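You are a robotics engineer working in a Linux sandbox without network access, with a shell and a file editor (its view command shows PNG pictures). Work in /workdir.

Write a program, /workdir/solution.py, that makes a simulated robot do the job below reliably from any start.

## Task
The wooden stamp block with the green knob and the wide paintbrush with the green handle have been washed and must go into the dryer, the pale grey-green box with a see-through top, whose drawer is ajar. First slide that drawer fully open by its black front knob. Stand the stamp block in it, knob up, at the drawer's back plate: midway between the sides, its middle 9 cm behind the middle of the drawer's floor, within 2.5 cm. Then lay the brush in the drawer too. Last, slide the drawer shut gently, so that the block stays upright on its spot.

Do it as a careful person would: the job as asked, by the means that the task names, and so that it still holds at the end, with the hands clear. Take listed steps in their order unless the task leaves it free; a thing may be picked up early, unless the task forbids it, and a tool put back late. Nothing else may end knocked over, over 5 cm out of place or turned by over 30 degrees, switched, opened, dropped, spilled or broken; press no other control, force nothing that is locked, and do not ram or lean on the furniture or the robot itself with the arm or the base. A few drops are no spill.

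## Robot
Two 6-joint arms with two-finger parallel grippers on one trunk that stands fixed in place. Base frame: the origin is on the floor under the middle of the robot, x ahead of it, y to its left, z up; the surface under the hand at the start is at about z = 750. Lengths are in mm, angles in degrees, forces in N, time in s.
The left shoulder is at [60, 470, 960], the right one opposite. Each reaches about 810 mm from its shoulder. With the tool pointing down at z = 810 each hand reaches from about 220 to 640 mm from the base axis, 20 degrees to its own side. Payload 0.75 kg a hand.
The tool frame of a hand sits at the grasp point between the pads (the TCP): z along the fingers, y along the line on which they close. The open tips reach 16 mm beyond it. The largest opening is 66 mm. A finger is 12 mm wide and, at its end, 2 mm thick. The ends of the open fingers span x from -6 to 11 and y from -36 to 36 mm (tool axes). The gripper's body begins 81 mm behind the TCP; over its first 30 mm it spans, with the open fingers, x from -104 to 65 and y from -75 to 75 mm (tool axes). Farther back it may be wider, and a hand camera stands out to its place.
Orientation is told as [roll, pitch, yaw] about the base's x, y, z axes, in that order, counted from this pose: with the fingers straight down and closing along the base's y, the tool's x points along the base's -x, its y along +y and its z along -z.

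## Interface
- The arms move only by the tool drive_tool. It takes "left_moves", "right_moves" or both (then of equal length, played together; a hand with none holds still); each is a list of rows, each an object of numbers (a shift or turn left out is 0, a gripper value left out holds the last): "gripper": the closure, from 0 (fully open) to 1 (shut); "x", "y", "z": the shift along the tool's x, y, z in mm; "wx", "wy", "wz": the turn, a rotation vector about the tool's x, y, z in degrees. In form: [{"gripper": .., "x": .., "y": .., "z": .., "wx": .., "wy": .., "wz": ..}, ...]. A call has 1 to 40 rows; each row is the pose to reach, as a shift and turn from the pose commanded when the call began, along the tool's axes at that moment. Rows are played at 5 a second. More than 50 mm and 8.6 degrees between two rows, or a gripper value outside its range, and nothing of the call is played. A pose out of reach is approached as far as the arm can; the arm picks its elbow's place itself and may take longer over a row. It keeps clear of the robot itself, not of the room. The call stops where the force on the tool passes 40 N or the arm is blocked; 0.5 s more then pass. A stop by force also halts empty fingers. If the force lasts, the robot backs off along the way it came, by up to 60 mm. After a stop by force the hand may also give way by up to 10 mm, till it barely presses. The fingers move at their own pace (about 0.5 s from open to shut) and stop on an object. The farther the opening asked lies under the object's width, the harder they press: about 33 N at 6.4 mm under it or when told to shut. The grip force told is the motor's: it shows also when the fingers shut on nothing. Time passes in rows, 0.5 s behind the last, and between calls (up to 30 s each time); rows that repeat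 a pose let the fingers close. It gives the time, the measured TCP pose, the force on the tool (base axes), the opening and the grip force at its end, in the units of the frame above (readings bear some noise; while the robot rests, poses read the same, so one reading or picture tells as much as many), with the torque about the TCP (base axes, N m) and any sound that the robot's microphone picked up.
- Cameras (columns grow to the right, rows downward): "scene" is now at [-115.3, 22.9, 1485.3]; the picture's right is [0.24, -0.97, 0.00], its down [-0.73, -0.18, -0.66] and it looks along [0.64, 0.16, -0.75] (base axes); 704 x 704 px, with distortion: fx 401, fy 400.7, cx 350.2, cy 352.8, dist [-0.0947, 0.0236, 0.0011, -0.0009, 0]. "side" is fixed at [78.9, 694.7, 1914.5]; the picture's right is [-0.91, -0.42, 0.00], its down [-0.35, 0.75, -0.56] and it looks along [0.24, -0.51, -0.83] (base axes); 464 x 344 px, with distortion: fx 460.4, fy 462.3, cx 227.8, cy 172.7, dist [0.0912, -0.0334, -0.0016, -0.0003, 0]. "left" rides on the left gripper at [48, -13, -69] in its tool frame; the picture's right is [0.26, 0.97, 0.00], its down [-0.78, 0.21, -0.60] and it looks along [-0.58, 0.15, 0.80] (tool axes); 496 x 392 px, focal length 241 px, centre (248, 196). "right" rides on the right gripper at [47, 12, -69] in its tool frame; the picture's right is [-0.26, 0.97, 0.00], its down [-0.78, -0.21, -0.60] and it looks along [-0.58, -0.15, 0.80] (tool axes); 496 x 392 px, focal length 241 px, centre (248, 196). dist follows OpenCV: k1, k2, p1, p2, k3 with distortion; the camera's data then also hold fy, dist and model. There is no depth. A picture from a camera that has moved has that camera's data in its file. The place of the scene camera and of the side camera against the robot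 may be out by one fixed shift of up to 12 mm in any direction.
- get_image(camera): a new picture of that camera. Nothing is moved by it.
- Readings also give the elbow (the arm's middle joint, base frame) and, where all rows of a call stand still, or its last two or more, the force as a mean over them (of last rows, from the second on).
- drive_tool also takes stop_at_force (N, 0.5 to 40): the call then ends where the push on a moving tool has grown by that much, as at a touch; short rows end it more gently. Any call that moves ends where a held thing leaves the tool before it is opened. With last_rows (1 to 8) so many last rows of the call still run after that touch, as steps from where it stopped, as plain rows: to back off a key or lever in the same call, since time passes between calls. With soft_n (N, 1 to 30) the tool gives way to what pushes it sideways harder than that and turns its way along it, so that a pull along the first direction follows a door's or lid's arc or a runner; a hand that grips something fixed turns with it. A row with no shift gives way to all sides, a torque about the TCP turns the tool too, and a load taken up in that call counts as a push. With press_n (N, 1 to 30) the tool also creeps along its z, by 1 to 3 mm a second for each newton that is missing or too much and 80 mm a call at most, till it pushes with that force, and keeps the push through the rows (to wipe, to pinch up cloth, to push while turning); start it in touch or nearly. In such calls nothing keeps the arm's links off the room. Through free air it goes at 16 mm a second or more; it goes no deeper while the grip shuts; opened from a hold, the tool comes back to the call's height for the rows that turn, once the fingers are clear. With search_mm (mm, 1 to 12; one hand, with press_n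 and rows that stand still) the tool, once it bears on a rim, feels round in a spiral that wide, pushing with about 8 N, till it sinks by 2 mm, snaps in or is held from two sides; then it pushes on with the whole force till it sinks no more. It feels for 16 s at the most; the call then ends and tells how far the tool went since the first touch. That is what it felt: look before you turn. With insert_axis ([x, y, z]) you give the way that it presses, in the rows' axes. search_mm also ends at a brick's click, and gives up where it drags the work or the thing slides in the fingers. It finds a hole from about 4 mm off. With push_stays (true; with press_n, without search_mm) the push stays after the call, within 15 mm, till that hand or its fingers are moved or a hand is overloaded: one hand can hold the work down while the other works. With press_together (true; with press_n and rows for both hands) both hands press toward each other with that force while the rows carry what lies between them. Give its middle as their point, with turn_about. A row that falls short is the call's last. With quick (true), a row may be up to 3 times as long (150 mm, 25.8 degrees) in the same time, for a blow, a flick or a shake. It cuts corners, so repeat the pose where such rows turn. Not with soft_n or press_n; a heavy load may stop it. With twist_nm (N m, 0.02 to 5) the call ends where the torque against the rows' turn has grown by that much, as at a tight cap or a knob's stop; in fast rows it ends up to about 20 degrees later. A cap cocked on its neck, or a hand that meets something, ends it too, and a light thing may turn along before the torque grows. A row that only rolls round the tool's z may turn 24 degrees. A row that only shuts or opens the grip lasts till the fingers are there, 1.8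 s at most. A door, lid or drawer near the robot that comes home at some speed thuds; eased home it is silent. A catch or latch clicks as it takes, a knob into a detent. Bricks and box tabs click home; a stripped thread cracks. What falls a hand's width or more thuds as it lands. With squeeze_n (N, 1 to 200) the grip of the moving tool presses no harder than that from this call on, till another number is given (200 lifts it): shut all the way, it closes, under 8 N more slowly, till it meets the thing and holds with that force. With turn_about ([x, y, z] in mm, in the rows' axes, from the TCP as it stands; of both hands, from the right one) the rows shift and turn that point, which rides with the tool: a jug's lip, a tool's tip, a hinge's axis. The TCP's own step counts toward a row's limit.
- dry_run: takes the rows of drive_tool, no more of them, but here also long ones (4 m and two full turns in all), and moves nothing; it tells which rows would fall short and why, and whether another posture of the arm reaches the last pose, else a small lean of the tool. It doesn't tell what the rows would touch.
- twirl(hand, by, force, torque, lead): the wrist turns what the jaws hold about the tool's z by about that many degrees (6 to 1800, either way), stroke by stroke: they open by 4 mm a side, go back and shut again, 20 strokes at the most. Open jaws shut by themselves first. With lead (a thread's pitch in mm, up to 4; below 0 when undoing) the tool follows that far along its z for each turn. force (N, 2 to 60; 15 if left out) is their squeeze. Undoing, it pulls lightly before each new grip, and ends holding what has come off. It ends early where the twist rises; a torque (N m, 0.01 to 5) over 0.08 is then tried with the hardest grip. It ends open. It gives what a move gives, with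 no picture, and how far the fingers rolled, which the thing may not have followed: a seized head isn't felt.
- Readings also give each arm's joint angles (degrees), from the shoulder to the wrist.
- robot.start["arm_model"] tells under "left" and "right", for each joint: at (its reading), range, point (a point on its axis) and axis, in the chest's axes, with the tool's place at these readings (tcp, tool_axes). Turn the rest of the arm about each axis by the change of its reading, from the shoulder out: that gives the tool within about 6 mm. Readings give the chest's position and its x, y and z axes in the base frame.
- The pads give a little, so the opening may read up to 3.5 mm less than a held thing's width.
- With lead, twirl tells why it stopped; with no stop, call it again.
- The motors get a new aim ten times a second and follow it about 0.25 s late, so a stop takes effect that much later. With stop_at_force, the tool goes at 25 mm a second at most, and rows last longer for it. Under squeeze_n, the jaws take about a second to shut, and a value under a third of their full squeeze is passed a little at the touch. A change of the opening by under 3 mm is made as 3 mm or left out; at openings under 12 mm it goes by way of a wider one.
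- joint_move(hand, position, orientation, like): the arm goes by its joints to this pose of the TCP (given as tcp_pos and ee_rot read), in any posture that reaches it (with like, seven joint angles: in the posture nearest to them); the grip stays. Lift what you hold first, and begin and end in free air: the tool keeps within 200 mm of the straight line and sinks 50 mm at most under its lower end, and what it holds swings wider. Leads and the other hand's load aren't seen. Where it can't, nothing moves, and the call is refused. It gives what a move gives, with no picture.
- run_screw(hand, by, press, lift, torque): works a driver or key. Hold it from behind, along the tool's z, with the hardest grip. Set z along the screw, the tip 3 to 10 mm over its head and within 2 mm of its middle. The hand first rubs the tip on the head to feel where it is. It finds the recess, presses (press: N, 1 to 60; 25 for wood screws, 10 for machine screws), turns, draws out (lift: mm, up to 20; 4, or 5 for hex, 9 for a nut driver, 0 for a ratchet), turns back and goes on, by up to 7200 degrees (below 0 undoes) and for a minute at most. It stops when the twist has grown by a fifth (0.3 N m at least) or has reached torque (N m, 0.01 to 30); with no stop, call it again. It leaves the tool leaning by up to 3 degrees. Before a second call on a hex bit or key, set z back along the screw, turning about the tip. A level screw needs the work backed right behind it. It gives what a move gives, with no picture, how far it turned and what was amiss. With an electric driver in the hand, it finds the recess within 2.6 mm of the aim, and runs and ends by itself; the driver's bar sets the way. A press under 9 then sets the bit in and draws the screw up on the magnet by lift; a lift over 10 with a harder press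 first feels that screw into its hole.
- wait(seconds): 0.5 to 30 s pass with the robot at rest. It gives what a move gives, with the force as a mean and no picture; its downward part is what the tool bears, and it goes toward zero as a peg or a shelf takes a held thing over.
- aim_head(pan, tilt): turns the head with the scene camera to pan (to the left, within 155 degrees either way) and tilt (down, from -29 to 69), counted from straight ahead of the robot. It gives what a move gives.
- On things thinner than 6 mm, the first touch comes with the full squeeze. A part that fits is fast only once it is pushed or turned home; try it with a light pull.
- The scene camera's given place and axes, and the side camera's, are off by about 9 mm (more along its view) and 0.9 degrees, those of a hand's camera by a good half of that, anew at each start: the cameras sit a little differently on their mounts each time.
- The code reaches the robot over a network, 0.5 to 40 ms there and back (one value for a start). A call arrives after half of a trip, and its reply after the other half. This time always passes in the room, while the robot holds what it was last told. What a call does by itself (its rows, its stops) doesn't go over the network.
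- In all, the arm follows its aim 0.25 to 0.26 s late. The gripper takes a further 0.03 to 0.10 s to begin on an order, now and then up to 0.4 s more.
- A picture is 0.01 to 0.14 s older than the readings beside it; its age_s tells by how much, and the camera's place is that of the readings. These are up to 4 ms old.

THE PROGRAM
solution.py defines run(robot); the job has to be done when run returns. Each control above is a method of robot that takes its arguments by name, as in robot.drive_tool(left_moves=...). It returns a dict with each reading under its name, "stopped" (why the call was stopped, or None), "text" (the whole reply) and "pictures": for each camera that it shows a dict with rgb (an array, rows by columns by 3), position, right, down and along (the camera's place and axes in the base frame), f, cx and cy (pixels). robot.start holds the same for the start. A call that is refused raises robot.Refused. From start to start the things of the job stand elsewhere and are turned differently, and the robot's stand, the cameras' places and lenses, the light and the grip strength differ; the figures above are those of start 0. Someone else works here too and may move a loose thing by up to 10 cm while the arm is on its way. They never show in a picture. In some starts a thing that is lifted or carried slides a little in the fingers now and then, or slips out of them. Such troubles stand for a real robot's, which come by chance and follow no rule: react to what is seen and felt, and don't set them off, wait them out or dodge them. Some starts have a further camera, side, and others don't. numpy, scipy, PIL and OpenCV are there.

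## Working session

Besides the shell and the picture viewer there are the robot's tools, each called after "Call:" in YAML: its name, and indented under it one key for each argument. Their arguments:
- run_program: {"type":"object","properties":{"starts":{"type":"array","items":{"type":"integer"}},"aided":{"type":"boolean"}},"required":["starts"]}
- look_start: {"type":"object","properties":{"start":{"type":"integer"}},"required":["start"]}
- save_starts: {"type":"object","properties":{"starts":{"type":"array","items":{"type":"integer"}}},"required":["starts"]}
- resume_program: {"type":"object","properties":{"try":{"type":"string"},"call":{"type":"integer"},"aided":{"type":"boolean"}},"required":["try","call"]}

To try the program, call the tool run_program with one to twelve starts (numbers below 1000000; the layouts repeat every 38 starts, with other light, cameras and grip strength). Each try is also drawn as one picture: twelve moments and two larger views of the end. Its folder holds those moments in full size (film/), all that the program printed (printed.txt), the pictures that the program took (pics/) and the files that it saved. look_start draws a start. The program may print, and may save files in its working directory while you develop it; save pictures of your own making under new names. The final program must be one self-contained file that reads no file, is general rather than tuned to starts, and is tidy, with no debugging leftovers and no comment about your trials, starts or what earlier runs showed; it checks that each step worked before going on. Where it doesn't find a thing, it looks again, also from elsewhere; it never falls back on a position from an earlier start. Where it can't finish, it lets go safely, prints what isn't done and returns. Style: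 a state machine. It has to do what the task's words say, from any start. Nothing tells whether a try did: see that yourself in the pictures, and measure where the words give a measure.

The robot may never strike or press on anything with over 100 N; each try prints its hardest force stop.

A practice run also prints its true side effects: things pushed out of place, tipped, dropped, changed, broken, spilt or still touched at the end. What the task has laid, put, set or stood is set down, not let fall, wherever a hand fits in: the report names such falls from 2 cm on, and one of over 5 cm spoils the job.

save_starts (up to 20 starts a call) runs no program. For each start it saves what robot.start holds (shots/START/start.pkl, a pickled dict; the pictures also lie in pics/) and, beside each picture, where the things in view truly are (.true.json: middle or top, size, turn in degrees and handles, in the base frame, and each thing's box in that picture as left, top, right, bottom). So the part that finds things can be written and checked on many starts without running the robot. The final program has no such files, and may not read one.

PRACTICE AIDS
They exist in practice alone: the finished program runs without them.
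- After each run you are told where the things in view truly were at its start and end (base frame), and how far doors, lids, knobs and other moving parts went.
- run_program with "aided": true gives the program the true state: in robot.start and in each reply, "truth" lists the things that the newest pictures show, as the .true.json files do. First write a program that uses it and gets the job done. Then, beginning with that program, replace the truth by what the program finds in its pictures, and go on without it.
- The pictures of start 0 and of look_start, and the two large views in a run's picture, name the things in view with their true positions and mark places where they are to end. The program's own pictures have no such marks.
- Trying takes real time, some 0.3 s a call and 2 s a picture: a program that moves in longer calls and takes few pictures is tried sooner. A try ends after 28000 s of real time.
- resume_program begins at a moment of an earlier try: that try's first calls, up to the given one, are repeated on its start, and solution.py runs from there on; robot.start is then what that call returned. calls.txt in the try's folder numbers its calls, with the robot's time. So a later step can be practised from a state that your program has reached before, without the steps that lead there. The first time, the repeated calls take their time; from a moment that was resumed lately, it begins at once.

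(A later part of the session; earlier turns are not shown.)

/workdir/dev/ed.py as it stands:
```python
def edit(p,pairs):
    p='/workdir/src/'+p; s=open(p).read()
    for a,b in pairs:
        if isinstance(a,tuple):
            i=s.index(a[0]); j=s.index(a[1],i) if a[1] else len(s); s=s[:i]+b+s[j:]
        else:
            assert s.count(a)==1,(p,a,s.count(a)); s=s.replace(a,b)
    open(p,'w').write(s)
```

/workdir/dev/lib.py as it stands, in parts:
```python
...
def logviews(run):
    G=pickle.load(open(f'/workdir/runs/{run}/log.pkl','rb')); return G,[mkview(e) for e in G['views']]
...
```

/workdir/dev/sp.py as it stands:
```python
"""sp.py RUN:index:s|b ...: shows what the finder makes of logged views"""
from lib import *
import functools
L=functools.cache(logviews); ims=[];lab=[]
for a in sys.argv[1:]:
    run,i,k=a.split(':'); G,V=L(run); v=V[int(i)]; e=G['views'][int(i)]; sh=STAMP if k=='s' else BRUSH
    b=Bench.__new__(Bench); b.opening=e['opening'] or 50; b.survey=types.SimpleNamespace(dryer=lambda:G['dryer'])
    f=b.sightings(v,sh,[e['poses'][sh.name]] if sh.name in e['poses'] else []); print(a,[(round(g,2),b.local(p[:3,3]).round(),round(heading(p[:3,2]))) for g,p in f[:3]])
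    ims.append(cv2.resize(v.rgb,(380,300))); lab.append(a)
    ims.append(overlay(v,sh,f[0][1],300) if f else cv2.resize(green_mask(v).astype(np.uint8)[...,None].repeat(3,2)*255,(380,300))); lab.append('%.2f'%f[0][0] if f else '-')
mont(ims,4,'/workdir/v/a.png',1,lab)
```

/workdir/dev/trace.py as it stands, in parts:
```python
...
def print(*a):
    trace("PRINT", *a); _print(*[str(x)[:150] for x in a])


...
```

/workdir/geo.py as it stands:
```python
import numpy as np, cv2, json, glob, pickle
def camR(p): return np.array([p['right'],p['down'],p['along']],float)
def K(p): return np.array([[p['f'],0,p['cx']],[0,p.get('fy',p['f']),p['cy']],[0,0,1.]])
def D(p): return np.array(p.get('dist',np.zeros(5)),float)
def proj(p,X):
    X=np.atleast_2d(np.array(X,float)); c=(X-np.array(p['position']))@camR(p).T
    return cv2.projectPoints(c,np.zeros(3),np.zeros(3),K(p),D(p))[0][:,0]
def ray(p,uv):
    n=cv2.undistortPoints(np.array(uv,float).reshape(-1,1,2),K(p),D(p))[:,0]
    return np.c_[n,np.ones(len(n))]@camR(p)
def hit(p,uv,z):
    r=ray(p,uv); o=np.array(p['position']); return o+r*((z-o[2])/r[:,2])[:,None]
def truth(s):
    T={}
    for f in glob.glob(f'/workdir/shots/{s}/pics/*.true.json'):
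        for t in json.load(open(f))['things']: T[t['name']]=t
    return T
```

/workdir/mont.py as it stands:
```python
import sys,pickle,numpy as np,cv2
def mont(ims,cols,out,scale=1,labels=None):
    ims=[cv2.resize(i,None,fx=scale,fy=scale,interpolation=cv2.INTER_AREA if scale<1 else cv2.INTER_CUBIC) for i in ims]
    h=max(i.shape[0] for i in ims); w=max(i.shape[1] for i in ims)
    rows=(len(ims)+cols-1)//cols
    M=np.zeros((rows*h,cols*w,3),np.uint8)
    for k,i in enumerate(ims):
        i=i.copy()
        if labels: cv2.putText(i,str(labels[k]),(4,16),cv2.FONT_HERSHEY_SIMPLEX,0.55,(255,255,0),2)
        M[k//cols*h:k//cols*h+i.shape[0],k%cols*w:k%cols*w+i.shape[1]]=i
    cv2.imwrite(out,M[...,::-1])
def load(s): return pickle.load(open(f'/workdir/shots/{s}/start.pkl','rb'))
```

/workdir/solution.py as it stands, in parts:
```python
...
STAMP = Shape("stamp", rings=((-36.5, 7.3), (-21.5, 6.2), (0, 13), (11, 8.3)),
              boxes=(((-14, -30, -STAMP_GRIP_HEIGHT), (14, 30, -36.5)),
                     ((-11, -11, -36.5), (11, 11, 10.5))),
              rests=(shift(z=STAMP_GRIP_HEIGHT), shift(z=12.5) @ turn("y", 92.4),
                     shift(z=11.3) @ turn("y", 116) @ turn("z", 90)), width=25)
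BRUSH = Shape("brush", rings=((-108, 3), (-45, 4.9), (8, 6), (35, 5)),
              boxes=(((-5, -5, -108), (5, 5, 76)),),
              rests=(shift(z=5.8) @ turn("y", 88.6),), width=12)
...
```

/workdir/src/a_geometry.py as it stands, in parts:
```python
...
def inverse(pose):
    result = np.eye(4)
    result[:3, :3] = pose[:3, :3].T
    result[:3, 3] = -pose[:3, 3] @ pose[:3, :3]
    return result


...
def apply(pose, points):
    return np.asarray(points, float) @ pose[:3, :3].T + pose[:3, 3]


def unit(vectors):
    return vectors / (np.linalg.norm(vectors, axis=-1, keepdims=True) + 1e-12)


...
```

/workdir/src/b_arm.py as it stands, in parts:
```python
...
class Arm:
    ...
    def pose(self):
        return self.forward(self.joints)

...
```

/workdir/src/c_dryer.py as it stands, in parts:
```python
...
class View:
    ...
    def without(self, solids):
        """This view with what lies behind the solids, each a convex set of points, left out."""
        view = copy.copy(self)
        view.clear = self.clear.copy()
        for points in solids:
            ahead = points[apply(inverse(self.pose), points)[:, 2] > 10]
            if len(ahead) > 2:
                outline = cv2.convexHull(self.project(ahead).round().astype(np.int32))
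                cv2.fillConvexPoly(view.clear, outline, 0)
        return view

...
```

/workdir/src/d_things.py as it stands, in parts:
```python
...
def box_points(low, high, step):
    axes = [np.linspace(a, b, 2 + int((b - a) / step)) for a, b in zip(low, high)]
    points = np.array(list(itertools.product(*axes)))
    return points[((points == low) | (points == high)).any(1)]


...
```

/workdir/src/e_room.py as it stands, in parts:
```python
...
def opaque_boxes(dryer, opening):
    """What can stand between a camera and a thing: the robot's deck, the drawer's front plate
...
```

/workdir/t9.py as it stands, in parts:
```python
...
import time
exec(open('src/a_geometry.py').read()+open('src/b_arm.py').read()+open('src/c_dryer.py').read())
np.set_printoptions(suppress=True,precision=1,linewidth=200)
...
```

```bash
                    arm.line(bench.on_knob(opening - way * short) @ hold, pace)
            stopped = arm.feel([bench.on_knob(opening + way * past) @ hold
                                for past in (0, 2, 4, 6)])
        finally:
            bench.shift_drawer(KNOB[0] - bench.local((arm.pose @ inverse(hold))[:3, 3])[0])
        arm.relax()
        arm.grip(DRAWER_KNOB.width + JAW_MARGIN)
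        arm.back_off()
        bench.measure_opening()
        return stopped

    # ---- moving a thing

    def pick_up(self):
        bench, move = self.bench, self.move
        arm, shape = move.arm, move.shape
        bench.take_turn(arm)
        self.planner.failed.append(bench.poses[shape] @ move.grasp)
        bench.travel(arm, bench.poses[shape] @ move.grasp @ shift(z=-STAND_OFF))
        arm.line(bench.confirm(arm, shape) @ move.grasp @ shift(z=-LAST_LOOK), 12)
        pose = bench.confirm(arm, shape)
        hand, step = pose @ move.grasp, way_out(shape, pose, bench.boxes(shape))
        arm.grip(shape.width + JAW_MARGIN)
        near = hand if standing(pose) else raised(hand, 14)
        arm.line(near, 8)
        arm.settle(near)
        if not standing(pose):
            arm.touch_down(hand)
        reached = arm.pose
        arm.grip(0, 4)
        if not arm.holds(shape):
            raise Setback(f"the jaws are {arm.width:.0f} mm apart, so they missed the {shape.name}")
        self.planner.failed.pop()
        if standing(pose):
            centring = shift(y=apply(inverse(reached), pose[:3, 3])[1])
            move.grasp = inverse(pose) @ reached @ centring
        move.grasp, bench.held = as_carried(shape, move.grasp), move
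        move.origin = reached @ inverse(move.grasp)
        del bench.poses[shape]
        if step.any():
            arm.line(shift(*step) @ raised(reached, 4), 6)
        arm.line(shift(*step) @ raised(reached, HOVER), 14)
        return State.SET_DOWN

    def set_down(self):
        bench, move = self.bench, self.move
        arm, shape, hand = move.arm, move.shape, move.goal @ move.grasp
        beside = shift(*way_out(shape, move.goal, bench.boxes())) @ hand
        bench.travel(arm, raised(beside, HOVER), 25)
        if not arm.holds(shape):
            raise Setback(f"the {shape.name} has slipped out")
        arm.line(raised(beside, 24), 12)
        arm.settle(raised(beside, 24))
        arm.line(raised(hand, 8), 5)
        arm.touch_down(hand)
        arm.grip(shape.width + JAW_MARGIN, 4)
        bench.held, bench.poses[shape] = None, move.goal
        self.dropped.discard(shape)
        arm.back_off()
        return self.step

    # ---- when a step has failed

    def recover(self):
        bench, move = self.bench, self.bench.held
        if move and move.arm.holds(move.shape):
            move.setbacks += 1
            if move.setbacks == 2:
                self.planner.failed.append(move.goal @ move.grasp)
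                move.goal = move.origin
            return State.SET_DOWN
        if move:
            under = (move.arm.pose @ inverse(move.grasp))[:3, 3]
            bench.poses[move.shape] = shift(*under[:2], bench.level_at(under)) @ move.shape.rests[0]
            bench.held = None
            self.dropped.add(move.shape)
        self.let_go()
        return self.step

    def let_go(self):
        """Opens the hands, first by a little, and draws back those that are down at work."""
        for arm in self.bench.arms.values():
            if arm.width < FULL_OPENING - 4:
                arm.grip(np.clip(arm.width + 12, 34, 46))
            if arm.pose[2, 3] < DESK_Z + HOUSING_TOP + 10:
                arm.back_off()
            elif arm.width < FULL_OPENING - 4:
                arm.grip(FULL_OPENING)

    def give_up(self):
        print("Not done: " + "; ".join(step.value for step in STEPS[STEPS.index(self.step):]) + ".")
        move = self.bench.held
        if move and move.arm.holds(move.shape):
            lowest = apply(move.arm.pose @ inverse(move.grasp), move.shape.points)[:, 2].min()
            move.arm.touch_down(raised(move.arm.pose, DESK_Z - lowest))
        self.bench.held = None
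        self.let_go()
        self.bench.park()
        return State.END


def run(robot):
    Job(robot).run()
EOF
cat build.py; python3 - <<'EOF'
import re
s=open('/workdir/dev/trace.py').read()
s=s.replace('_wrap(Bench, "plan_direct", after=lambda b, r, dt, sh: trace("direct %.1f %.0fs" % (r[0], dt), r[1] and _d(b, r[1].goal)))','_wrap(Planner, "direct", after=lambda b, r, dt, sh: trace("direct %.1f %.0fs" % (r[0], dt), r[1] and _d(b.bench, r[1].goal)))')
s=s.replace('_wrap(Bench, "plan_aside", after=lambda b, r, dt, sh: trace("aside %.1f %.0fs" % (r[0], dt), r[1] and (r[1].arm.side, _d(b, r[1].goal))))','_wrap(Planner, "aside", after=lambda b, r, dt, sh: trace("aside %.1f %.0fs" % (r[0], dt), r[1] and (r[1].arm.side, _d(b.bench, r[1].goal))))')
s=s.replace('''MOVES = []''','''def _peek(a, *x):
    b = CUR["job"].bench
    if b.held: b.look(a)
_wrap(Job, "set_down", before=lambda j: _peek(j.move.arm))
_wrap(Arm, "touch_down", after=lambda a, r, dt, t: (_peek(a), trace("touched %.1f" % (a.pose[2, 3] - t[2, 3]))))
_wrap(Bench, "travel", after=lambda b, r, dt, a, *x: _peek(a))
_sk = spot_knob
def spot_knob(v, d):
    r = _sk(v, d); trace("   knob", r); return r
MOVES = []''')
s=s.replace('job = Job(Proxy(robot))','job = CUR["job"] = Job(Proxy(robot))')
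s=s.replace('hand=arm and arm.pose))','hand=arm and arm.pose, dryer=self.dryer, pose0=v.pose.copy()))')
open('/workdir/dev/trace.py','w').write(s)
s=open('/workdir/dev/plan.py').read()
s=s.replace("b.park=lambda a:None","b.park=lambda *a:None").replace("b=bench(s); t","b=bench(s); P=Planner(b); t").replace("b.plan_aside","P.aside").replace("b.knob_hold","P.knob_hold").replace("b.plan_direct","P.direct").replace("b.plan(","P.stowing(")
open('/workdir/dev/plan.py','w').write(s)
s=open('/workdir/dev/sp.py').read()
s=s.replace("""    b=types.SimpleNamespace(dryer=G['dryer'],opening=e['opening'],local=lambda p:apply(inverse(G['dryer']),p))
    f=spot_things(v,sh,lambda p:Bench.level_at(b,p));""","""    b=Bench.__new__(Bench); b.opening=e['opening'] or 50; b.survey=types.SimpleNamespace(dryer=lambda:G['dryer'])
    f=b.sightings(v,sh,[e['poses'][sh.name]] if sh.name in e['poses'] else []);""")
open('/workdir/dev/sp.py','w').write(s)
EOF
cd dev && python3 grade.py && python3 plan.py 0 4 12
```

```text
"""build.py [extra files...]: concatenates src/*.py and the extras into solution.py"""
import sys,glob
parts=sorted(glob.glob('/workdir/src/*.py'))+sys.argv[1:]
text='\n\n\n'.join(open(p).read().strip('\n') for p in parts)+'\n'
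compile(text,'solution.py','exec')
open('/workdir/solution.py','w').write(text)
print(len(text.splitlines()),'lines')
stamp 44 right [0.   0.   0.25 0.86 0.95 0.97] wrong [0.34 0.48 0.65 0.84 0.99]
  low: ['009_start2:53 0.00/0.95', '009_start2:19 0.00/0.94', '009_start2:21 0.00/0.91', '009_start2:22 0.00/0.84', '009_start12:10 0.05/-0.11', '007_start0:70 0.93/0.74', '007_start15:36 0.78/0.46']
  high wrong: ['009_start2:31 0.00/0.99 d439', '009_start2:34 0.00/0.99 d461', '009_start2:53 0.00/0.95 d219', '009_start2:19 0.00/0.94 d221', '009_start2:35 0.00/0.91 d427', '009_start2:21 0.00/0.91 d152']
brush 33 right [-0.11 -0.11 -0.11  0.55  0.88  0.92] wrong [0.4  0.68 0.77 0.8  0.85]
  low: ['007_start0:24 0.00/0.84', '007_start0:23 0.00/0.81', '007_start0:28 -0.11/0.00', '007_start0:36 -0.11/0.00', '007_start15:38 -0.11/0.00', '009_start35:42 -0.11/0.00', '009_start27:33 -0.11/0.00']
  high wrong: ['007_start0:20 0.91/0.85 d130', '007_start0:24 0.00/0.84 d186', '009_start6:7 0.87/0.81 d354', '007_start0:23 0.00/0.81 d190', '007_start0:26 0.00/0.80 d207', '007_start0:13 0.00/0.80 d281']
 0 open lean 20 roll 0 | stamp 3.6 l->[-13.   0.] tilt 30/0 hd -0 | brush 0.1 l->[-113.  -16.] tilt 10/-0 hd 90 | shut lean 20 roll -10 4s
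 4 ASIDE brush 7.1 l->[-400.  -30.] tilt 10/0 hd 90; open lean 25 roll -10 | stamp 13.4 l->[-19.   0.] tilt 40/0 hd -12 | brush 4.8 l->[-113.   16.] tilt 20/0 hd 90 | shut lean 40 roll -10 14s
12 open lean 20 roll 10 | stamp 83.2 l->[-220. -240.] tilt 20/0 hd 165 | stamp 3.4 l->[-13.   0.] tilt 30/0 hd 0 | brush 0.0 l->[-113.   16.] tilt 0/-0 hd -90 | shut lean 20 roll 10 37s
```

```bash
cd /workdir/dev && python3 sp.py 007_start0:28:b 007_start0:24:b 007_start15:38:b 009_start35:42:b 009_start27:33:b 009_start12:10:s 007_start0:20:b 007_start0:13:b
```

```text
007_start0:28:b [(np.float64(-0.11), array([-389., -193.,    6.]), 3)]
007_start0:24:b [(np.float64(0.84), array([-388., -194.,    6.]), 4), (np.float64(0.84), array([-388., -194.,    6.]), 4), (np.float64(0.71), array([-431., -197.,    6.]), -176)]
007_start15:38:b [(np.float64(-0.11), array([74., 16., 23.]), 75)]
009_start35:42:b [(np.float64(-0.21), array([ 89., -18.,  23.]), 92)]
009_start27:33:b [(np.float64(-0.11), array([ 64., -15.,  23.]), -60)]
009_start12:10:s [(np.float64(-0.11), array([-344.,  -14.,   11.]), 81), (np.float64(-0.11), array([-363., -744.,   13.]), 76), (np.float64(-0.14), array([-373.,  -38.,   11.]), -87)]
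007_start0:20:b [(np.float64(0.91), array([-286., -184.,    6.]), -3), (np.float64(0.91), array([-286., -184.,    6.]), -3), (np.float64(0.91), array([-286., -184.,    6.]), -3)]
007_start0:13:b [(np.float64(0.95), array([-288., -181.,    6.]), -3), (np.float64(0.8), array([-324., -175.,    6.]), 169), (np.float64(0.78), array([-272., -183.,    6.]), -8)]
```

View /workdir/v/a.png

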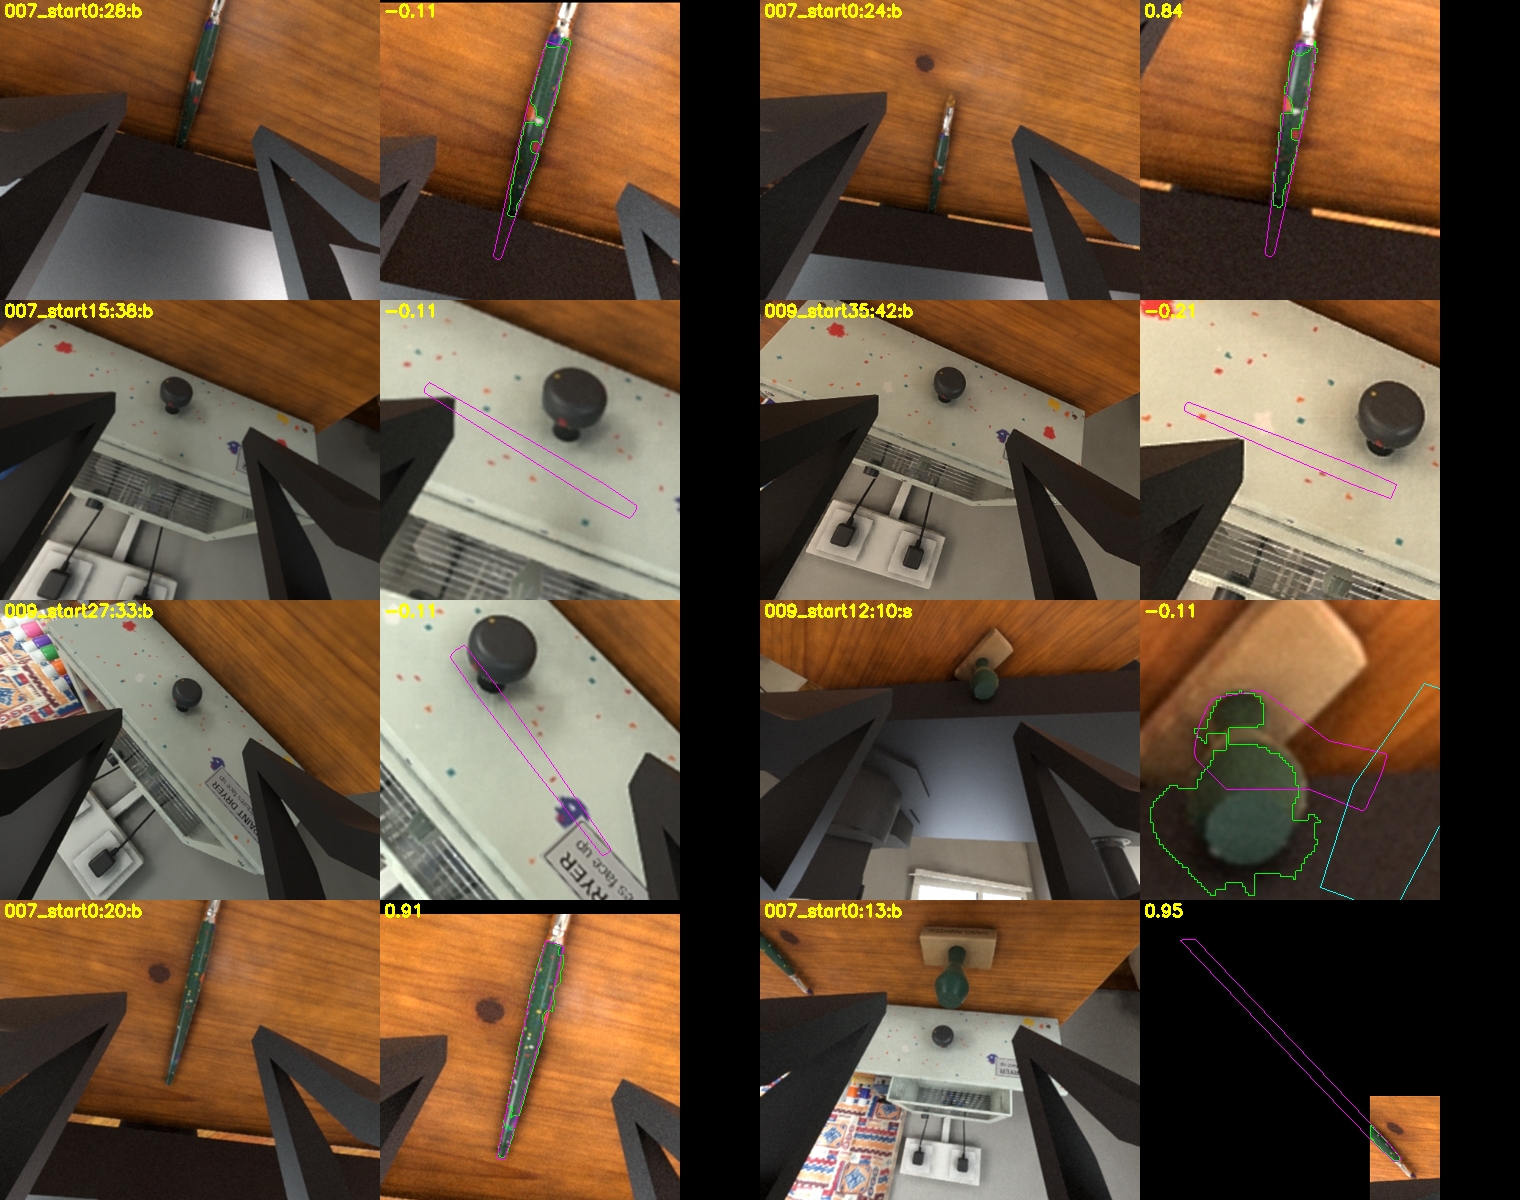

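```bash
cd /workdir/dev && cat > t2.py <<'EOF'
from lib import *
ims=[]
for run,i,sh in (('007_start0',28,BRUSH),('009_start12',10,STAMP),('009_start12',35,STAMP)):
    G,V=logviews(run); v=V[i]; e=G['views'][i]; D=G['dryer']
    top=D[2,3]+apply(sh.rests[0],sh.points)[:,2].max()
    solids=[np.maximum(apply(f,box_points(l,h,25)),(-np.inf,-np.inf,top)) for f,l,h in opaque_boxes(D,e['opening'])]
    w=v.without(solids); im=v.rgb.copy(); im[w.clear==0,2]=160; ims.append(im); print(v.pose[:3,3],e['poses'].keys(), e['poses'][sh.name][:3,3])
mont(ims,3,'/workdir/v/a.png',1,['a','b','c'])
EOF
python3 t2.py
```

```text
[280.98   3.33 902.71] dict_keys(['stamp', 'brush']) [240.94 -13.24 756.67]
[292.72 298.02 963.98] dict_keys(['stamp', 'brush']) [ 686.66 -245.17  762.58]
[283.11 301.79 931.52] dict_keys(['stamp', 'brush']) [193.99 286.26 805.11]
```

View /workdir/v/a.png

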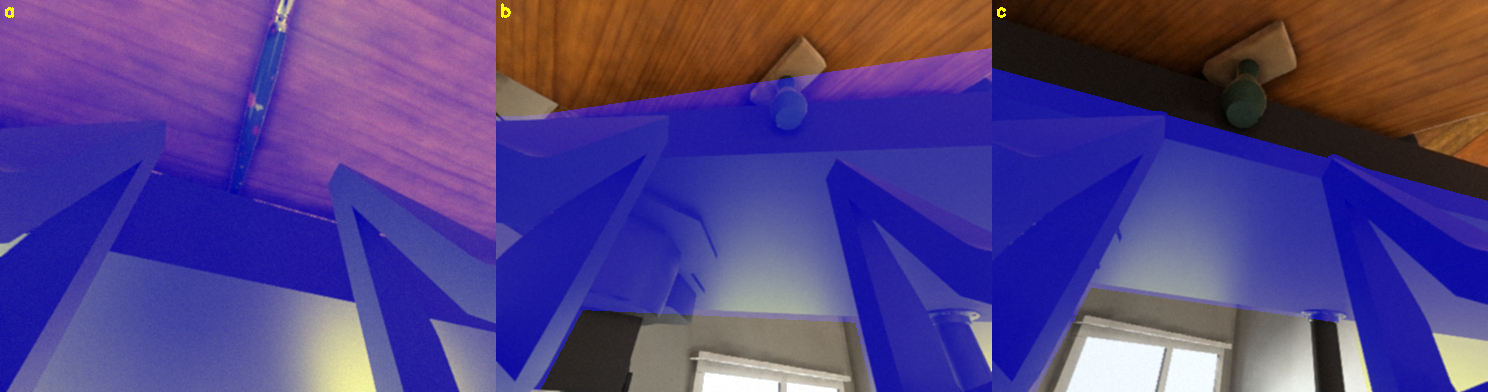

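```bash
cd /workdir/dev && python3 - <<'EOF'
from ed import edit
edit('c_dryer.py',[("""            ahead = points[apply(inverse(self.pose), points)[:, 2] > 10]
""","""            ahead = points[unit(apply(inverse(self.pose), points))[:, 2] > 0.1]
""")])
EOF
python3 grade.py; python3 sp.py 007_start0:28:b 009_start12:10:s; cd .. && python3 build.py dev/trace.py
```

```text
stamp 44 right [0.   0.   0.73 0.86 0.95 0.97] wrong [0.35 0.48 0.63 0.84 0.99]
  low: ['009_start2:53 0.00/0.95', '009_start2:19 0.00/0.94', '009_start2:21 0.00/0.91', '009_start2:22 0.00/0.84', '007_start0:70 0.93/0.74', '007_start15:36 0.78/0.46', '009_start12:10 0.81/0.49']
  high wrong: ['009_start2:31 0.00/0.99 d439', '009_start2:34 0.00/0.99 d461', '009_start2:53 0.00/0.95 d219', '009_start2:19 0.00/0.94 d221', '009_start2:35 0.00/0.91 d427', '009_start2:21 0.00/0.91 d152']
brush 33 right [-0.11 -0.11  0.    0.65  0.88  0.92] wrong [0.42 0.69 0.77 0.8  0.85]
  low: ['007_start0:24 0.00/0.85', '007_start0:23 0.00/0.81', '007_start15:38 -0.11/0.00', '009_start35:42 -0.11/0.00', '009_start27:33 -0.11/0.00', '007_start0:29 0.73/0.68', '007_start0:20 0.91/0.85']
  high wrong: ['007_start0:20 0.91/0.85 d130', '007_start0:24 0.00/0.85 d186', '009_start6:7 0.87/0.81 d354', '007_start0:23 0.00/0.81 d190', '007_start0:26 0.00/0.80 d207', '007_start0:13 0.00/0.80 d281']
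007_start0:28:b [(np.float64(0.79), array([-386., -194.,    6.]), 4), (np.float64(0.79), array([-386., -194.,    6.]), 4), (np.float64(0.63), array([-414., -196.,    6.]), -176)]
009_start12:10:s [(np.float64(0.81), array([-337.,  -18.,   56.]), 0), (np.float64(0.49), array([-361.,    4.,   12.]), -177), (np.float64(0.33), array([-356.,   -0.,   11.]), -178)]
1761 lines
```

Call:
run_program:
  starts: [6,12,1,3,4,5,7,8]
  aided: true

```text
start 6: the program ran to its end; ended at 291 s after 151 calls; force stops 0; side effects: none; picture: runs/010_start6/film.png
truly, at the start (base frame, mm): dryer drawer middle [586.0, 185.0, 782.0], slid to 50.0 (shut 0.0, open 205.0); rubber stamp middle [248.0, 175.0, 783.0], turned -90.0 degrees; dryer tray top [632.0, 185.0, 765.0], turned -90.0 degrees; wide brush middle [332.0, -76.0, 756.0], turned 151.0 degrees; gesso cup middle [470.0, -20.0, 771.0], turned -90.0 degrees; gesso pump middle [609.0, -115.0, 923.0], slid to -0.0 (shut 0.0, open 13.0); mixing cup middle [570.0, -15.0, 771.0], turned -90.0 degrees; practice canvas board middle [485.0, -245.0, 752.0], turned -86.0 degrees; gesso bottle middle [620.0, -115.0, 820.0], turned -90.0 degrees
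truly, at the end (base frame, mm): dryer drawer middle [636.0, 185.0, 782.0], slid to -0.0 (shut 0.0, open 205.0); rubber stamp middle [767.0, 184.0, 800.0], turned 89.0 degrees; dryer tray top [681.0, 185.0, 765.0], turned -90.0 degrees; wide brush middle [639.0, 184.0, 773.0], turned 75.0 degrees; paint rag middle [242.0, -605.0, 751.0], its own corners [[150.0, -539.0, 751.0], [180.0, -697.0, 753.0], [334.0, -672.0, 753.0], [309.0, -514.0, 751.0]], 100% lying open; wheel head middle [485.0, -430.0, 789.0], turned to -0.0 degrees (shut 0.0, open 360.0); half-done ring painting middle [440.0, -635.0, 752.0], turned -96.0 degrees; banding wheel middle [485.0, -430.0, 765.0], turned -90.0 degrees
truly, parts that move: dryer drawer slides from 0 (shut) to 205 (open) mm: 50 at the start, -0 to 205 on the way, -0 at the end; gesso pump slides from 0 (shut) to 13 (open) mm: -0 at the start, -0 to -0 on the way, -0 at the end; wheel head turns from 0 (shut) to 360 (open) degrees: -0 at the start, -0 to -0 on the way, -0 at the end; mixer power button slides from 0 (shut) to 2 (open) mm: -0 at the start, -0 to -0 on the way, -0 at the end; mixer cup slides from 0 (shut) to 4 (open) mm: -0 at the start, -0 to -0 on the way, -0 at the end; mixer counterweight turns from 0 (shut) to 360 (open) degrees: 0 at the start, 0 to 0 on the way, 0 at the end; dryer dial turns from 0 (shut) to 180 (open) degrees: 0 at the start, 0 to 0 on the way, 0 at the end; dryer fan turns from 0 (shut) to 360 (open) degrees: 0 at the start, -0.2 to 0 on the way, -0.2 at the end
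Could not pick a thing up: the jaws are 0 mm apart, so they missed the brush
Done: the stamp stands at the back plate, the brush lies by it, the drawer is shut.

start 12: the program ran to its end; ended at 394 s after 205 calls; force stops 0; side effects: none; picture: runs/010_start12/film.png
truly, at the start (base frame, mm): dryer drawer middle [425.0, 546.0, 782.0], slid to 50.0 (shut 0.0, open 205.0); rubber stamp middle [192.0, 286.0, 783.0], turned -45.0 degrees; dryer tray top [457.0, 578.0, 765.0], turned -45.0 degrees; wide brush middle [388.0, 100.0, 756.0], turned 133.0 degrees; gesso cup middle [488.0, 318.0, 771.0], turned -45.0 degrees; gesso pump middle [653.0, 349.0, 923.0], slid to -0.0 (shut 0.0, open 13.0); mixing cup middle [555.0, 392.0, 771.0], turned -45.0 degrees; paint dryer middle [513.0, 633.0, 802.0], turned -45.0 degrees; dryer dial middle [646.0, 646.0, 861.0], turned to 0.0 degrees (shut 0.0, open 180.0); gesso bottle middle [661.0, 357.0, 820.0], turned -45.0 degrees
truly, at the end (base frame, mm): dryer drawer middle [461.0, 581.0, 782.0], slid to -0.0 (shut 0.0, open 205.0); rubber stamp middle [548.0, 668.0, 800.0], turned -44.0 degrees; dryer tray top [493.0, 613.0, 765.0], turned -45.0 degrees; wide brush middle [478.0, 597.0, 773.0], turned 136.0 degrees; paint dryer middle [512.0, 633.0, 802.0], turned -45.0 degrees; gesso cup middle [488.0, 318.0, 771.0], turned -45.0 degrees
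truly, parts that move: dryer drawer slides from 0 (shut) to 205 (open) mm: 50 at the start, -0 to 202.8 on the way, -0 at the end; gesso pump slides from 0 (shut) to 13 (open) mm: -0 at the start, -0 to -0 on the way, -0 at the end; dryer dial turns from 0 (shut) to 180 (open) degrees: 0 at the start, 0 to 0 on the way, 0 at the end; pen drawer slides from 0 (shut) to 300 (open) mm: 0 at the start, 0 to 0 on the way, 0 at the end; mixer cup slides from 0 (shut) to 4 (open) mm: -0 at the start, -0 to -0 on the way, -0 at the end; mixer power button slides from 0 (shut) to 2 (open) mm: -0 at the start, -0 to -0 on the way, -0 at the end; wheel head turns from 0 (shut) to 360 (open) degrees: -0 at the start, -0 to -0 on the way, -0 at the end; dryer fan turns from 0 (shut) to 360 (open) degrees: 0 at the start, 0 to 0 on the way, 0 at the end
Could not pick a thing up: the jaws are 0 mm apart, so they missed the brush
Done: the stamp stands at the back plate, the brush lies by it, the drawer is shut.

start 1: the program ran to its end; ended at 282 s after 144 calls; force stops 0; side effects: none; picture: runs/010_start1/film.png
truly, at the start (base frame, mm): dryer drawer middle [637.0, 185.0, 782.0], slid to 50.0 (shut 0.0, open 205.0); rubber stamp middle [280.0, 177.0, 783.0], turned -90.0 degrees; dryer tray top [682.0, 185.0, 765.0], turned -90.0 degrees; wide brush middle [281.0, 70.0, 756.0], turned -26.0 degrees; gesso cup middle [520.0, -20.0, 771.0], turned -90.0 degrees; gesso pump middle [659.0, -115.0, 923.0], slid to -0.0 (shut 0.0, open 13.0); mixing cup middle [620.0, -15.0, 771.0], turned -90.0 degrees
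truly, at the end (base frame, mm): dryer drawer middle [685.0, 186.0, 782.0], slid to -0.0 (shut 0.0, open 205.0); rubber stamp middle [817.0, 182.0, 800.0], turned 91.0 degrees; dryer tray top [731.0, 185.0, 765.0], turned -90.0 degrees; wide brush middle [688.0, 179.0, 773.0], turned 90.0 degrees; paint rag middle [292.0, -605.0, 751.0], its own corners [[200.0, -539.0, 751.0], [230.0, -697.0, 753.0], [384.0, -672.0, 753.0], [359.0, -514.0, 751.0]], 100% lying open; half-done ring painting middle [490.0, -635.0, 752.0], turned -96.0 degrees; wheel head middle [535.0, -430.0, 789.0], turned to -0.0 degrees (shut 0.0, open 360.0); banding wheel middle [535.0, -430.0, 765.0], turned -90.0 degrees
truly, parts that move: dryer drawer slides from 0 (shut) to 205 (open) mm: 50 at the start, -0 to 205 on the way, -0 at the end; gesso pump slides from 0 (shut) to 13 (open) mm: -0 at the start, -0 to -0 on the way, -0 at the end; wheel head turns from 0 (shut) to 360 (open) degrees: -0 at the start, -0 to -0 on the way, -0 at the end; mixer power button slides from 0 (shut) to 2 (open) mm: -0 at the start, -0 to -0 on the way, -0 at the end; mixer cup slides from 0 (shut) to 4 (open) mm: -0 at the start, -0 to -0 on the way, -0 at the end; mixer counterweight turns from 0 (shut) to 360 (open) degrees: 0 at the start, 0 to 0 on the way, 0 at the end; dryer dial turns from 0 (shut) to 180 (open) degrees: 0 at the start, 0 to 0 on the way, 0 at the end; dryer fan turns from 0 (shut) to 360 (open) degrees: 0 at the start, -0.3 to 0 on the way, -0.3 at the end
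Could not pick a thing up: the brush has moved
Done: the stamp stands at the back plate, the brush lies by it, the drawer is shut.

start 3: the program ran to its end; ended at 747 s after 353 calls; force stops 0; side effects: none; picture: runs/010_start3/film.png
truly, at the start (base frame, mm): dryer drawer middle [637.0, 185.0, 782.0], slid to 50.0 (shut 0.0, open 205.0); rubber stamp middle [318.0, 198.0, 783.0], turned -90.0 degrees; dryer tray top [682.0, 185.0, 765.0], turned -90.0 degrees; wide brush middle [235.0, 1.0, 756.0], turned 93.0 degrees; gesso cup middle [520.0, -20.0, 771.0], turned -90.0 degrees; gesso pump middle [659.0, -115.0, 923.0], slid to -0.0 (shut 0.0, open 13.0); mixing cup middle [620.0, -15.0, 771.0], turned -90.0 degrees; practice canvas board middle [535.0, -245.0, 752.0], turned -86.0 degrees; gesso bottle middle [670.0, -115.0, 820.0], turned -90.0 degrees
truly, at the end (base frame, mm): dryer drawer middle [481.0, 188.0, 782.0], slid to 205.0 (shut 0.0, open 205.0); rubber stamp middle [613.0, 185.0, 800.0], turned -89.0 degrees; dryer tray top [526.0, 187.0, 765.0], turned -90.0 degrees; wide brush middle [188.0, -7.0, 756.0], turned 101.0 degrees; paint rag middle [292.0, -605.0, 751.0], its own corners [[200.0, -539.0, 751.0], [230.0, -697.0, 753.0], [384.0, -672.0, 753.0], [359.0, -514.0, 751.0]], 100% lying open; wheel head middle [535.0, -430.0, 789.0], turned to -0.0 degrees (shut 0.0, open 360.0); half-done ring painting middle [490.0, -635.0, 752.0], turned -96.0 degrees; banding wheel middle [535.0, -430.0, 765.0], turned -90.0 degrees
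truly, parts that move: dryer drawer slides from 0 (shut) to 205 (open) mm: 50 at the start, 49.9 to 205 on the way, 205 at the end; gesso pump slides from 0 (shut) to 13 (open) mm: -0 at the start, -0 to -0 on the way, -0 at the end; wheel head turns from 0 (shut) to 360 (open) degrees: -0 at the start, -0 to -0 on the way, -0 at the end; mixer power button slides from 0 (shut) to 2 (open) mm: -0 at the start, -0 to -0 on the way, -0 at the end; mixer cup slides from 0 (shut) to 4 (open) mm: -0 at the start, -0 to -0 on the way, -0 at the end; mixer counterweight turns from 0 (shut) to 360 (open) degrees: 0 at the start, 0 to 0 on the way, 0 at the end; dryer dial turns from 0 (shut) to 180 (open) degrees: 0 at the start, 0 to 0 on the way, 0 at the end; dryer fan turns from 0 (shut) to 360 (open) degrees: 0 at the start, -0.3 to 0 on the way, -0.3 at the end
Could not pick a thing up: the jaws are 0 mm apart, so they missed the brush
Could not pick a thing up: the jaws are 0 mm apart, so they missed the brush
Could not pick a thing up: the jaws are 0 mm apart, so they missed the brush
Could not pick a thing up: the jaws are 0 mm apart, so they missed the brush
Could not pick a thing up: the jaws are 0 mm apart, so they missed the brush
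Could not pick a thing up: the jaws are 0 mm apart, so they missed the brush
Could not pick a thing up: the jaws are 0 mm apart, so they missed the brush
Could not pick a thing up: the jaws are 0 mm apart, so they missed the brush
Could not pick a thing up: the jaws are 0 mm apart, so they missed the brush
Could not pick a thing up: the jaws are 0 mm apart, so they missed the brush
Could not pick a thing up: the jaws are 0 mm apart, so they missed the brush
Could not lay the brush in the drawer: no hand can take the brush where it lies
Could not lay the brush in the drawer: no hand can take the brush where it lies
Could not lay the brush in the drawer: no hand can take the brush where it lies
Not done: lay the brush in the drawer; slide the drawer shut; see that the stamp still stands; take the hands clear.

start 4: the program ran to its end; ended at 301 s after 175 calls; force stops 0; side effects: none; picture: runs/010_start4/film.png
truly, at the start (base frame, mm): dryer drawer middle [687.0, 135.0, 782.0], slid to 50.0 (shut 0.0, open 205.0); rubber stamp middle [334.0, 101.0, 783.0], turned -90.0 degrees; dryer tray top [732.0, 135.0, 765.0], turned -90.0 degrees; wide brush middle [492.0, 99.0, 756.0], turned 175.0 degrees; gesso cup middle [570.0, -70.0, 771.0], turned -90.0 degrees
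truly, at the end (base frame, mm): dryer drawer middle [736.0, 135.0, 782.0], slid to -0.0 (shut 0.0, open 205.0); rubber stamp middle [859.0, 134.0, 800.0], turned -101.0 degrees; dryer tray top [781.0, 135.0, 765.0], turned -90.0 degrees; wide brush middle [763.0, 135.0, 773.0], turned 91.0 degrees; paint rag middle [342.0, -655.0, 751.0], its own corners [[250.0, -589.0, 751.0], [280.0, -747.0, 753.0], [434.0, -722.0, 753.0], [409.0, -564.0, 751.0]], 100% lying open; wheel head middle [585.0, -480.0, 789.0], turned to -0.0 degrees (shut 0.0, open 360.0)
truly, parts that move: dryer drawer slides from 0 (shut) to 205 (open) mm: 50 at the start, -0 to 205 on the way, -0 at the end; wheel head turns from 0 (shut) to 360 (open) degrees: -0 at the start, -0 to -0 on the way, -0 at the end; gesso pump slides from 0 (shut) to 13 (open) mm: -0 at the start, -0 to -0 on the way, -0 at the end; mixer power button slides from 0 (shut) to 2 (open) mm: -0 at the start, -0 to -0 on the way, -0 at the end; dryer dial turns from 0 (shut) to 180 (open) degrees: 0 at the start, 0 to 0 on the way, 0 at the end; mixer cup slides from 0 (shut) to 4 (open) mm: -0 at the start, -0 to -0 on the way, -0 at the end; mixer counterweight turns from 0 (shut) to 360 (open) degrees: 0 at the start, 0 to 0 on the way, 0 at the end; dryer fan turns from 0 (shut) to 360 (open) degrees: 0 at the start, -0.2 to 0 on the way, -0.2 at the end
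Could not pick a thing up: the jaws are 0 mm apart, so they missed the brush
Done: the stamp stands at the back plate, the brush lies by it, the drawer is shut.

start 5: the program ran to its end; ended at 373 s after 208 calls; force stops 0; side effects: none; picture: runs/010_start5/film.png
truly, at the start (base frame, mm): dryer drawer middle [637.0, 135.0, 782.0], slid to 50.0 (shut 0.0, open 205.0); rubber stamp middle [339.0, 132.0, 783.0], turned -90.0 degrees; dryer tray top [682.0, 135.0, 765.0], turned -90.0 degrees; wide brush middle [325.0, -199.0, 756.0], turned 107.0 degrees; gesso cup middle [520.0, -70.0, 771.0], turned -90.0 degrees; gesso pump middle [659.0, -165.0, 923.0], slid to -0.0 (shut 0.0, open 13.0)
truly, at the end (base frame, mm): dryer drawer middle [685.0, 135.0, 782.0], slid to -0.0 (shut 0.0, open 205.0); rubber stamp middle [812.0, 135.0, 800.0], turned -76.0 degrees; wide brush middle [687.0, 131.0, 773.0], turned 90.0 degrees; paint rag middle [292.0, -655.0, 751.0], its own corners [[200.0, -589.0, 751.0], [230.0, -747.0, 753.0], [384.0, -722.0, 753.0], [359.0, -564.0, 751.0]], 100% lying open; wheel head middle [535.0, -480.0, 789.0], turned to -0.0 degrees (shut 0.0, open 360.0); banding wheel middle [535.0, -480.0, 765.0], turned -90.0 degrees; half-done ring painting middle [490.0, -685.0, 752.0], turned -96.0 degrees
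truly, parts that move: dryer drawer slides from 0 (shut) to 205 (open) mm: 50 at the start, -0 to 205 on the way, -0 at the end; gesso pump slides from 0 (shut) to 13 (open) mm: -0 at the start, -0 to -0 on the way, -0 at the end; wheel head turns from 0 (shut) to 360 (open) degrees: -0 at the start, -0 to -0 on the way, -0 at the end; dryer dial turns from 0 (shut) to 180 (open) degrees: 0 at the start, 0 to 0 on the way, 0 at the end; mixer cup slides from 0 (shut) to 4 (open) mm: -0 at the start, -0 to -0 on the way, -0 at the end; dryer fan turns from 0 (shut) to 360 (open) degrees: 0 at the start, -0.4 to 0 on the way, -0.4 at the end; mixer power button slides from 0 (shut) to 2 (open) mm: -0 at the start, -0 to -0 on the way, -0 at the end; mixer counterweight turns from 0 (shut) to 360 (open) degrees: 0 at the start, 0 to 0 on the way, 0 at the end
Could not pick a thing up: the brush has moved
Done: the stamp stands at the back plate, the brush lies by it, the drawer is shut.

start 7: the program ran to its end; ended at 307 s after 174 calls; force stops 0; side effects: none; picture: runs/010_start7/film.png
truly, at the start (base frame, mm): dryer drawer middle [637.0, 135.0, 782.0], slid to 50.0 (shut 0.0, open 205.0); rubber stamp middle [286.0, 169.0, 783.0], turned -90.0 degrees; dryer tray top [682.0, 135.0, 765.0], turned -90.0 degrees; wide brush middle [448.0, 58.0, 756.0], turned -131.0 degrees; gesso cup middle [520.0, -70.0, 771.0], turned -90.0 degrees; gesso pump middle [659.0, -165.0, 923.0], slid to -0.0 (shut 0.0, open 13.0); mixing cup middle [620.0, -65.0, 771.0], turned -90.0 degrees
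truly, at the end (base frame, mm): dryer drawer middle [686.0, 135.0, 782.0], slid to 0.0 (shut 0.0, open 205.0); rubber stamp middle [810.0, 135.0, 800.0], turned 102.0 degrees; wide brush middle [716.0, 135.0, 773.0], turned 91.0 degrees; paint rag middle [292.0, -655.0, 751.0], its own corners [[200.0, -589.0, 751.0], [230.0, -747.0, 753.0], [384.0, -722.0, 753.0], [359.0, -564.0, 751.0]], 100% lying open; wheel head middle [535.0, -480.0, 789.0], turned to -0.0 degrees (shut 0.0, open 360.0); banding wheel middle [535.0, -480.0, 765.0], turned -90.0 degrees; half-done ring painting middle [490.0, -685.0, 752.0], turned -96.0 degrees
truly, parts that move: dryer drawer slides from 0 (shut) to 205 (open) mm: 50 at the start, 0 to 205 on the way, 0 at the end; gesso pump slides from 0 (shut) to 13 (open) mm: -0 at the start, -0 to -0 on the way, -0 at the end; wheel head turns from 0 (shut) to 360 (open) degrees: -0 at the start, -0 to -0 on the way, -0 at the end; mixer power button slides from 0 (shut) to 2 (open) mm: -0 at the start, -0 to -0 on the way, -0 at the end; mixer cup slides from 0 (shut) to 4 (open) mm: -0 at the start, -0 to -0 on the way, -0 at the end; dryer dial turns from 0 (shut) to 180 (open) degrees: 0 at the start, 0 to 0 on the way, 0 at the end; dryer fan turns from 0 (shut) to 360 (open) degrees: 0 at the start, 0 to 0 on the way, -0 at the end; mixer counterweight turns from 0 (shut) to 360 (open) degrees: 0 at the start, 0 to 0 on the way, 0 at the end
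Could not pick a thing up: the jaws are 0 mm apart, so they missed the brush
Done: the stamp stands at the back plate, the brush lies by it, the drawer is shut.

start 8: the program ran to its end; ended at 245 s after 128 calls; force stops 0; side effects: none; picture: runs/010_start8/film.png
truly, at the start (base frame, mm): dryer drawer middle [587.0, 185.0, 782.0], slid to 50.0 (shut 0.0, open 205.0); rubber stamp middle [237.0, 211.0, 783.0], turned -90.0 degrees; dryer tray top [632.0, 185.0, 765.0], turned -90.0 degrees; wide brush middle [281.0, -118.0, 756.0], turned 57.0 degrees; gesso cup middle [470.0, -20.0, 771.0], turned -90.0 degrees; gesso pump middle [609.0, -115.0, 923.0], slid to -0.0 (shut 0.0, open 13.0); mixing cup middle [570.0, -15.0, 771.0], turned -90.0 degrees; gesso bottle middle [620.0, -115.0, 820.0], turned -90.0 degrees; practice canvas board middle [485.0, -245.0, 752.0], turned -86.0 degrees; mixer power button middle [718.0, -30.0, 784.0], slid to -0.0 (shut 0.0, open 2.0); wheel head middle [485.0, -430.0, 789.0], turned to -0.0 degrees (shut 0.0, open 360.0); stirring stick middle [658.0, -270.0, 753.0], turned 93.0 degrees
truly, at the end (base frame, mm): dryer drawer middle [635.0, 186.0, 782.0], slid to -0.0 (shut 0.0, open 205.0); rubber stamp middle [767.0, 180.0, 800.0], turned 91.0 degrees; dryer tray top [681.0, 185.0, 765.0], turned -90.0 degrees; wide brush middle [641.0, 182.0, 773.0], turned 75.0 degrees; paint rag middle [242.0, -605.0, 751.0], its own corners [[150.0, -539.0, 751.0], [180.0, -697.0, 753.0], [334.0, -672.0, 753.0], [309.0, -514.0, 751.0]], 100% lying open; wheel head middle [485.0, -430.0, 789.0], turned to -0.0 degrees (shut 0.0, open 360.0); half-done ring painting middle [440.0, -635.0, 752.0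], turned -96.0 degrees; banding wheel middle [485.0, -430.0, 765.0], turned -90.0 degrees
truly, parts that move: dryer drawer slides from 0 (shut) to 205 (open) mm: 50 at the start, -0 to 205 on the way, -0 at the end; gesso pump slides from 0 (shut) to 13 (open) mm: -0 at the start, -0 to -0 on the way, -0 at the end; mixer power button slides from 0 (shut) to 2 (open) mm: -0 at the start, -0 to -0 on the way, -0 at the end; wheel head turns from 0 (shut) to 360 (open) degrees: -0 at the start, -0 to -0 on the way, -0 at the end; dryer dial turns from 0 (shut) to 180 (open) degrees: 0 at the start, 0 to 0 on the way, 0 at the end; mixer cup slides from 0 (shut) to 4 (open) mm: -0 at the start, -0 to -0 on the way, -0 at the end; mixer counterweight turns from 0 (shut) to 360 (open) degrees: 0 at the start, 0 to 0 on the way, 0 at the end; dryer fan turns from 0 (shut) to 360 (open) degrees: 0 at the start, -0.4 to 0 on the way, -0.3 at the end
Done: the stamp stands at the back plate, the brush lies by it, the drawer is shut.
```

```bash
cd /workdir; for r in 010_start6 010_start12 010_start4 010_start7; do echo == $r; grep -n -B14 -m1 "missed the brush" runs/$r/trace.txt | grep -v "look\|grades" | cut -d' ' -f2- | cut -c1-120 | sed 's/PICK_UP *//' | tail -11; done
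```

```text
== 010_start6
166.9 c81  l 3 g0.52 [308.  -61.5 801.3] F [-7.8 20.3  2.4] w 31.9 0.0 
168.5 c82  l 5  [316.8 -64.9 779.2] F [-9.5 21.5  4.2] w 31.9 0.1 
168.5 c82  line err [-0.9  1.8 -3.6] [-0.3  0.4  0.3]
169.4 c83  l 2  [318.3 -66.9 780.5] F [-1.5  3.4  0.8] w 31.9 0.1 
169.4 c83  line err [ 0.7  0.3 -2.1] [-0.2 -0.2 -0.2]
170.3 c84  l 2  [318.4 -68.3 781. ] F [-4.7 10.5  4.1] w 31.9 0.1 
170.3 c84  line err [ 1.4 -1.6  3.8] [ 0.4 -0.4 -0.1]
171.0 c85  l 1  [318.4 -68.4 780.9] F [-4.8 11.2  2.8] w 31.9 0.0 
171.0 c85  touched 12.6
172.5 c86  l 4 g1.00 [318.5 -70.1 780.9] F [-2.2  5.3  2.2] w 0.0 18.7 
172.5 c86  PRINT Could not pick a thing up: the jaws are 0 mm apart, so they missed the brush
== 010_start12
282.9 c136 line err [-1.9  2.3 -4.3] [-0.   0.6  0.2]
283.8 c137 l 2  [379.1 111.1 777.3] F [-6.   6.8 -2.9] w 31.7 0.1 
283.8 c137 line err [ 0.3  0.3 -3.4] [ 0.1  0.1 -0.2]
284.8 c138 l 2  [379.6 110.5 781. ] F [ 8.4 -7.2 -8. ] w 31.7 0.1 
284.8 c138 line err [ 0.7 -0.1 -0. ] [-0.1 -0.1 -0.3]
285.7 c139 l 2  [379.9 109.  780.4] F [ 7.3 -7.1 -0.9] w 31.7 0.1 
285.7 c139 line err [ 0.1 -1.6  2.6] [ 0.1 -0.4  0.2]
286.4 c140 l 1  [379.8 109.  780.3] F [ 5.5 -6.8 -0.8] w 31.7 0.0 
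286.4 c140 touched 13.5
287.9 c141 l 4 g1.00 [379.4 109.1 780.1] F [ 6.8 -6.7  0.2] w 0.0 21.5 
287.9 c141 PRINT Could not pick a thing up: the jaws are 0 mm apart, so they missed the brush
== 010_start4
193.0 c109 l 3 g0.52 [279.   59.  797.1] F [ 2.8 -4.5  4.4] w 31.6 0.1 
194.5 c110 l 5  [278.6  70.4 777.2] F [  5.4 -14.9  -3.4] w 31.6 0.1 
194.5 c110 line err [ 0.6 -0.2 -1.4] [ 0.2  0.2 -0.1]
195.5 c111 l 2  [277.2  71.6 772.4] F [  6.9 -13.2  -3.1] w 31.6 0.1 
195.5 c111 line err [-0.6  1.3 -1.5] [-0.3  0.2  0.1]
196.4 c112 l 2  [278.1  67.  774.9] F [-8.4 17.4  4. ] w 31.6 0.2 
196.4 c112 line err [ 0.9 -3.1  4. ] [-0.2 -0.7  0.2]
197.1 c113 l 1  [278.5  66.5 775.2] F [-6.7 13.3  3.7] w 31.6 0.0 
197.1 c113 touched 11.1
198.7 c114 l 4 g1.00 [279.5  66.4 776.5] F [-4.8 11.6  5.1] w 0.0 20.5 
198.7 c114 PRINT Could not pick a thing up: the jaws are 0 mm apart, so they missed the brush
== 010_start7
 63.4 c25  line err [-0.5 -0.6 -3. ] [ 0.  -0.1  0.1]
 64.3 c26  l 2  [434.2  48.9 776.1] F [ 3.1 -6.7 -2.7] w 31.9 0.1 
 64.3 c26  line err [ 0.4  0.7 -3.1] [ 0.3  0.2 -0. ]
 65.2 c27  l 2  [433.2  49.5 777.9] F [ 13.6 -17.8  -7. ] w 31.9 0.0 
 65.2 c27  line err [-1.   1.  -1.4] [ 0.2 -0.2  0.1]
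 66.2 c28  l 2  [434.8  46.2 780.1] F [-6.4  8.   1.9] w 31.9 0.0 
 66.2 c28  line err [ 1.  -2.1  6.1] [-0.7 -0.1 -0.1]
 66.9 c29  l 1  [435.   45.9 780.2] F [-5.5  7.5  2.7] w 31.9 0.1 
 66.9 c29  touched 16.3
 68.4 c30  l 4 g1.00 [435.2  45.7 780.7] F [-4.8  6.2  3.1] w 0.0 25.9 
 68.4 c30  PRINT Could not pick a thing up: the jaws are 0 mm apart, so they missed the brush
```

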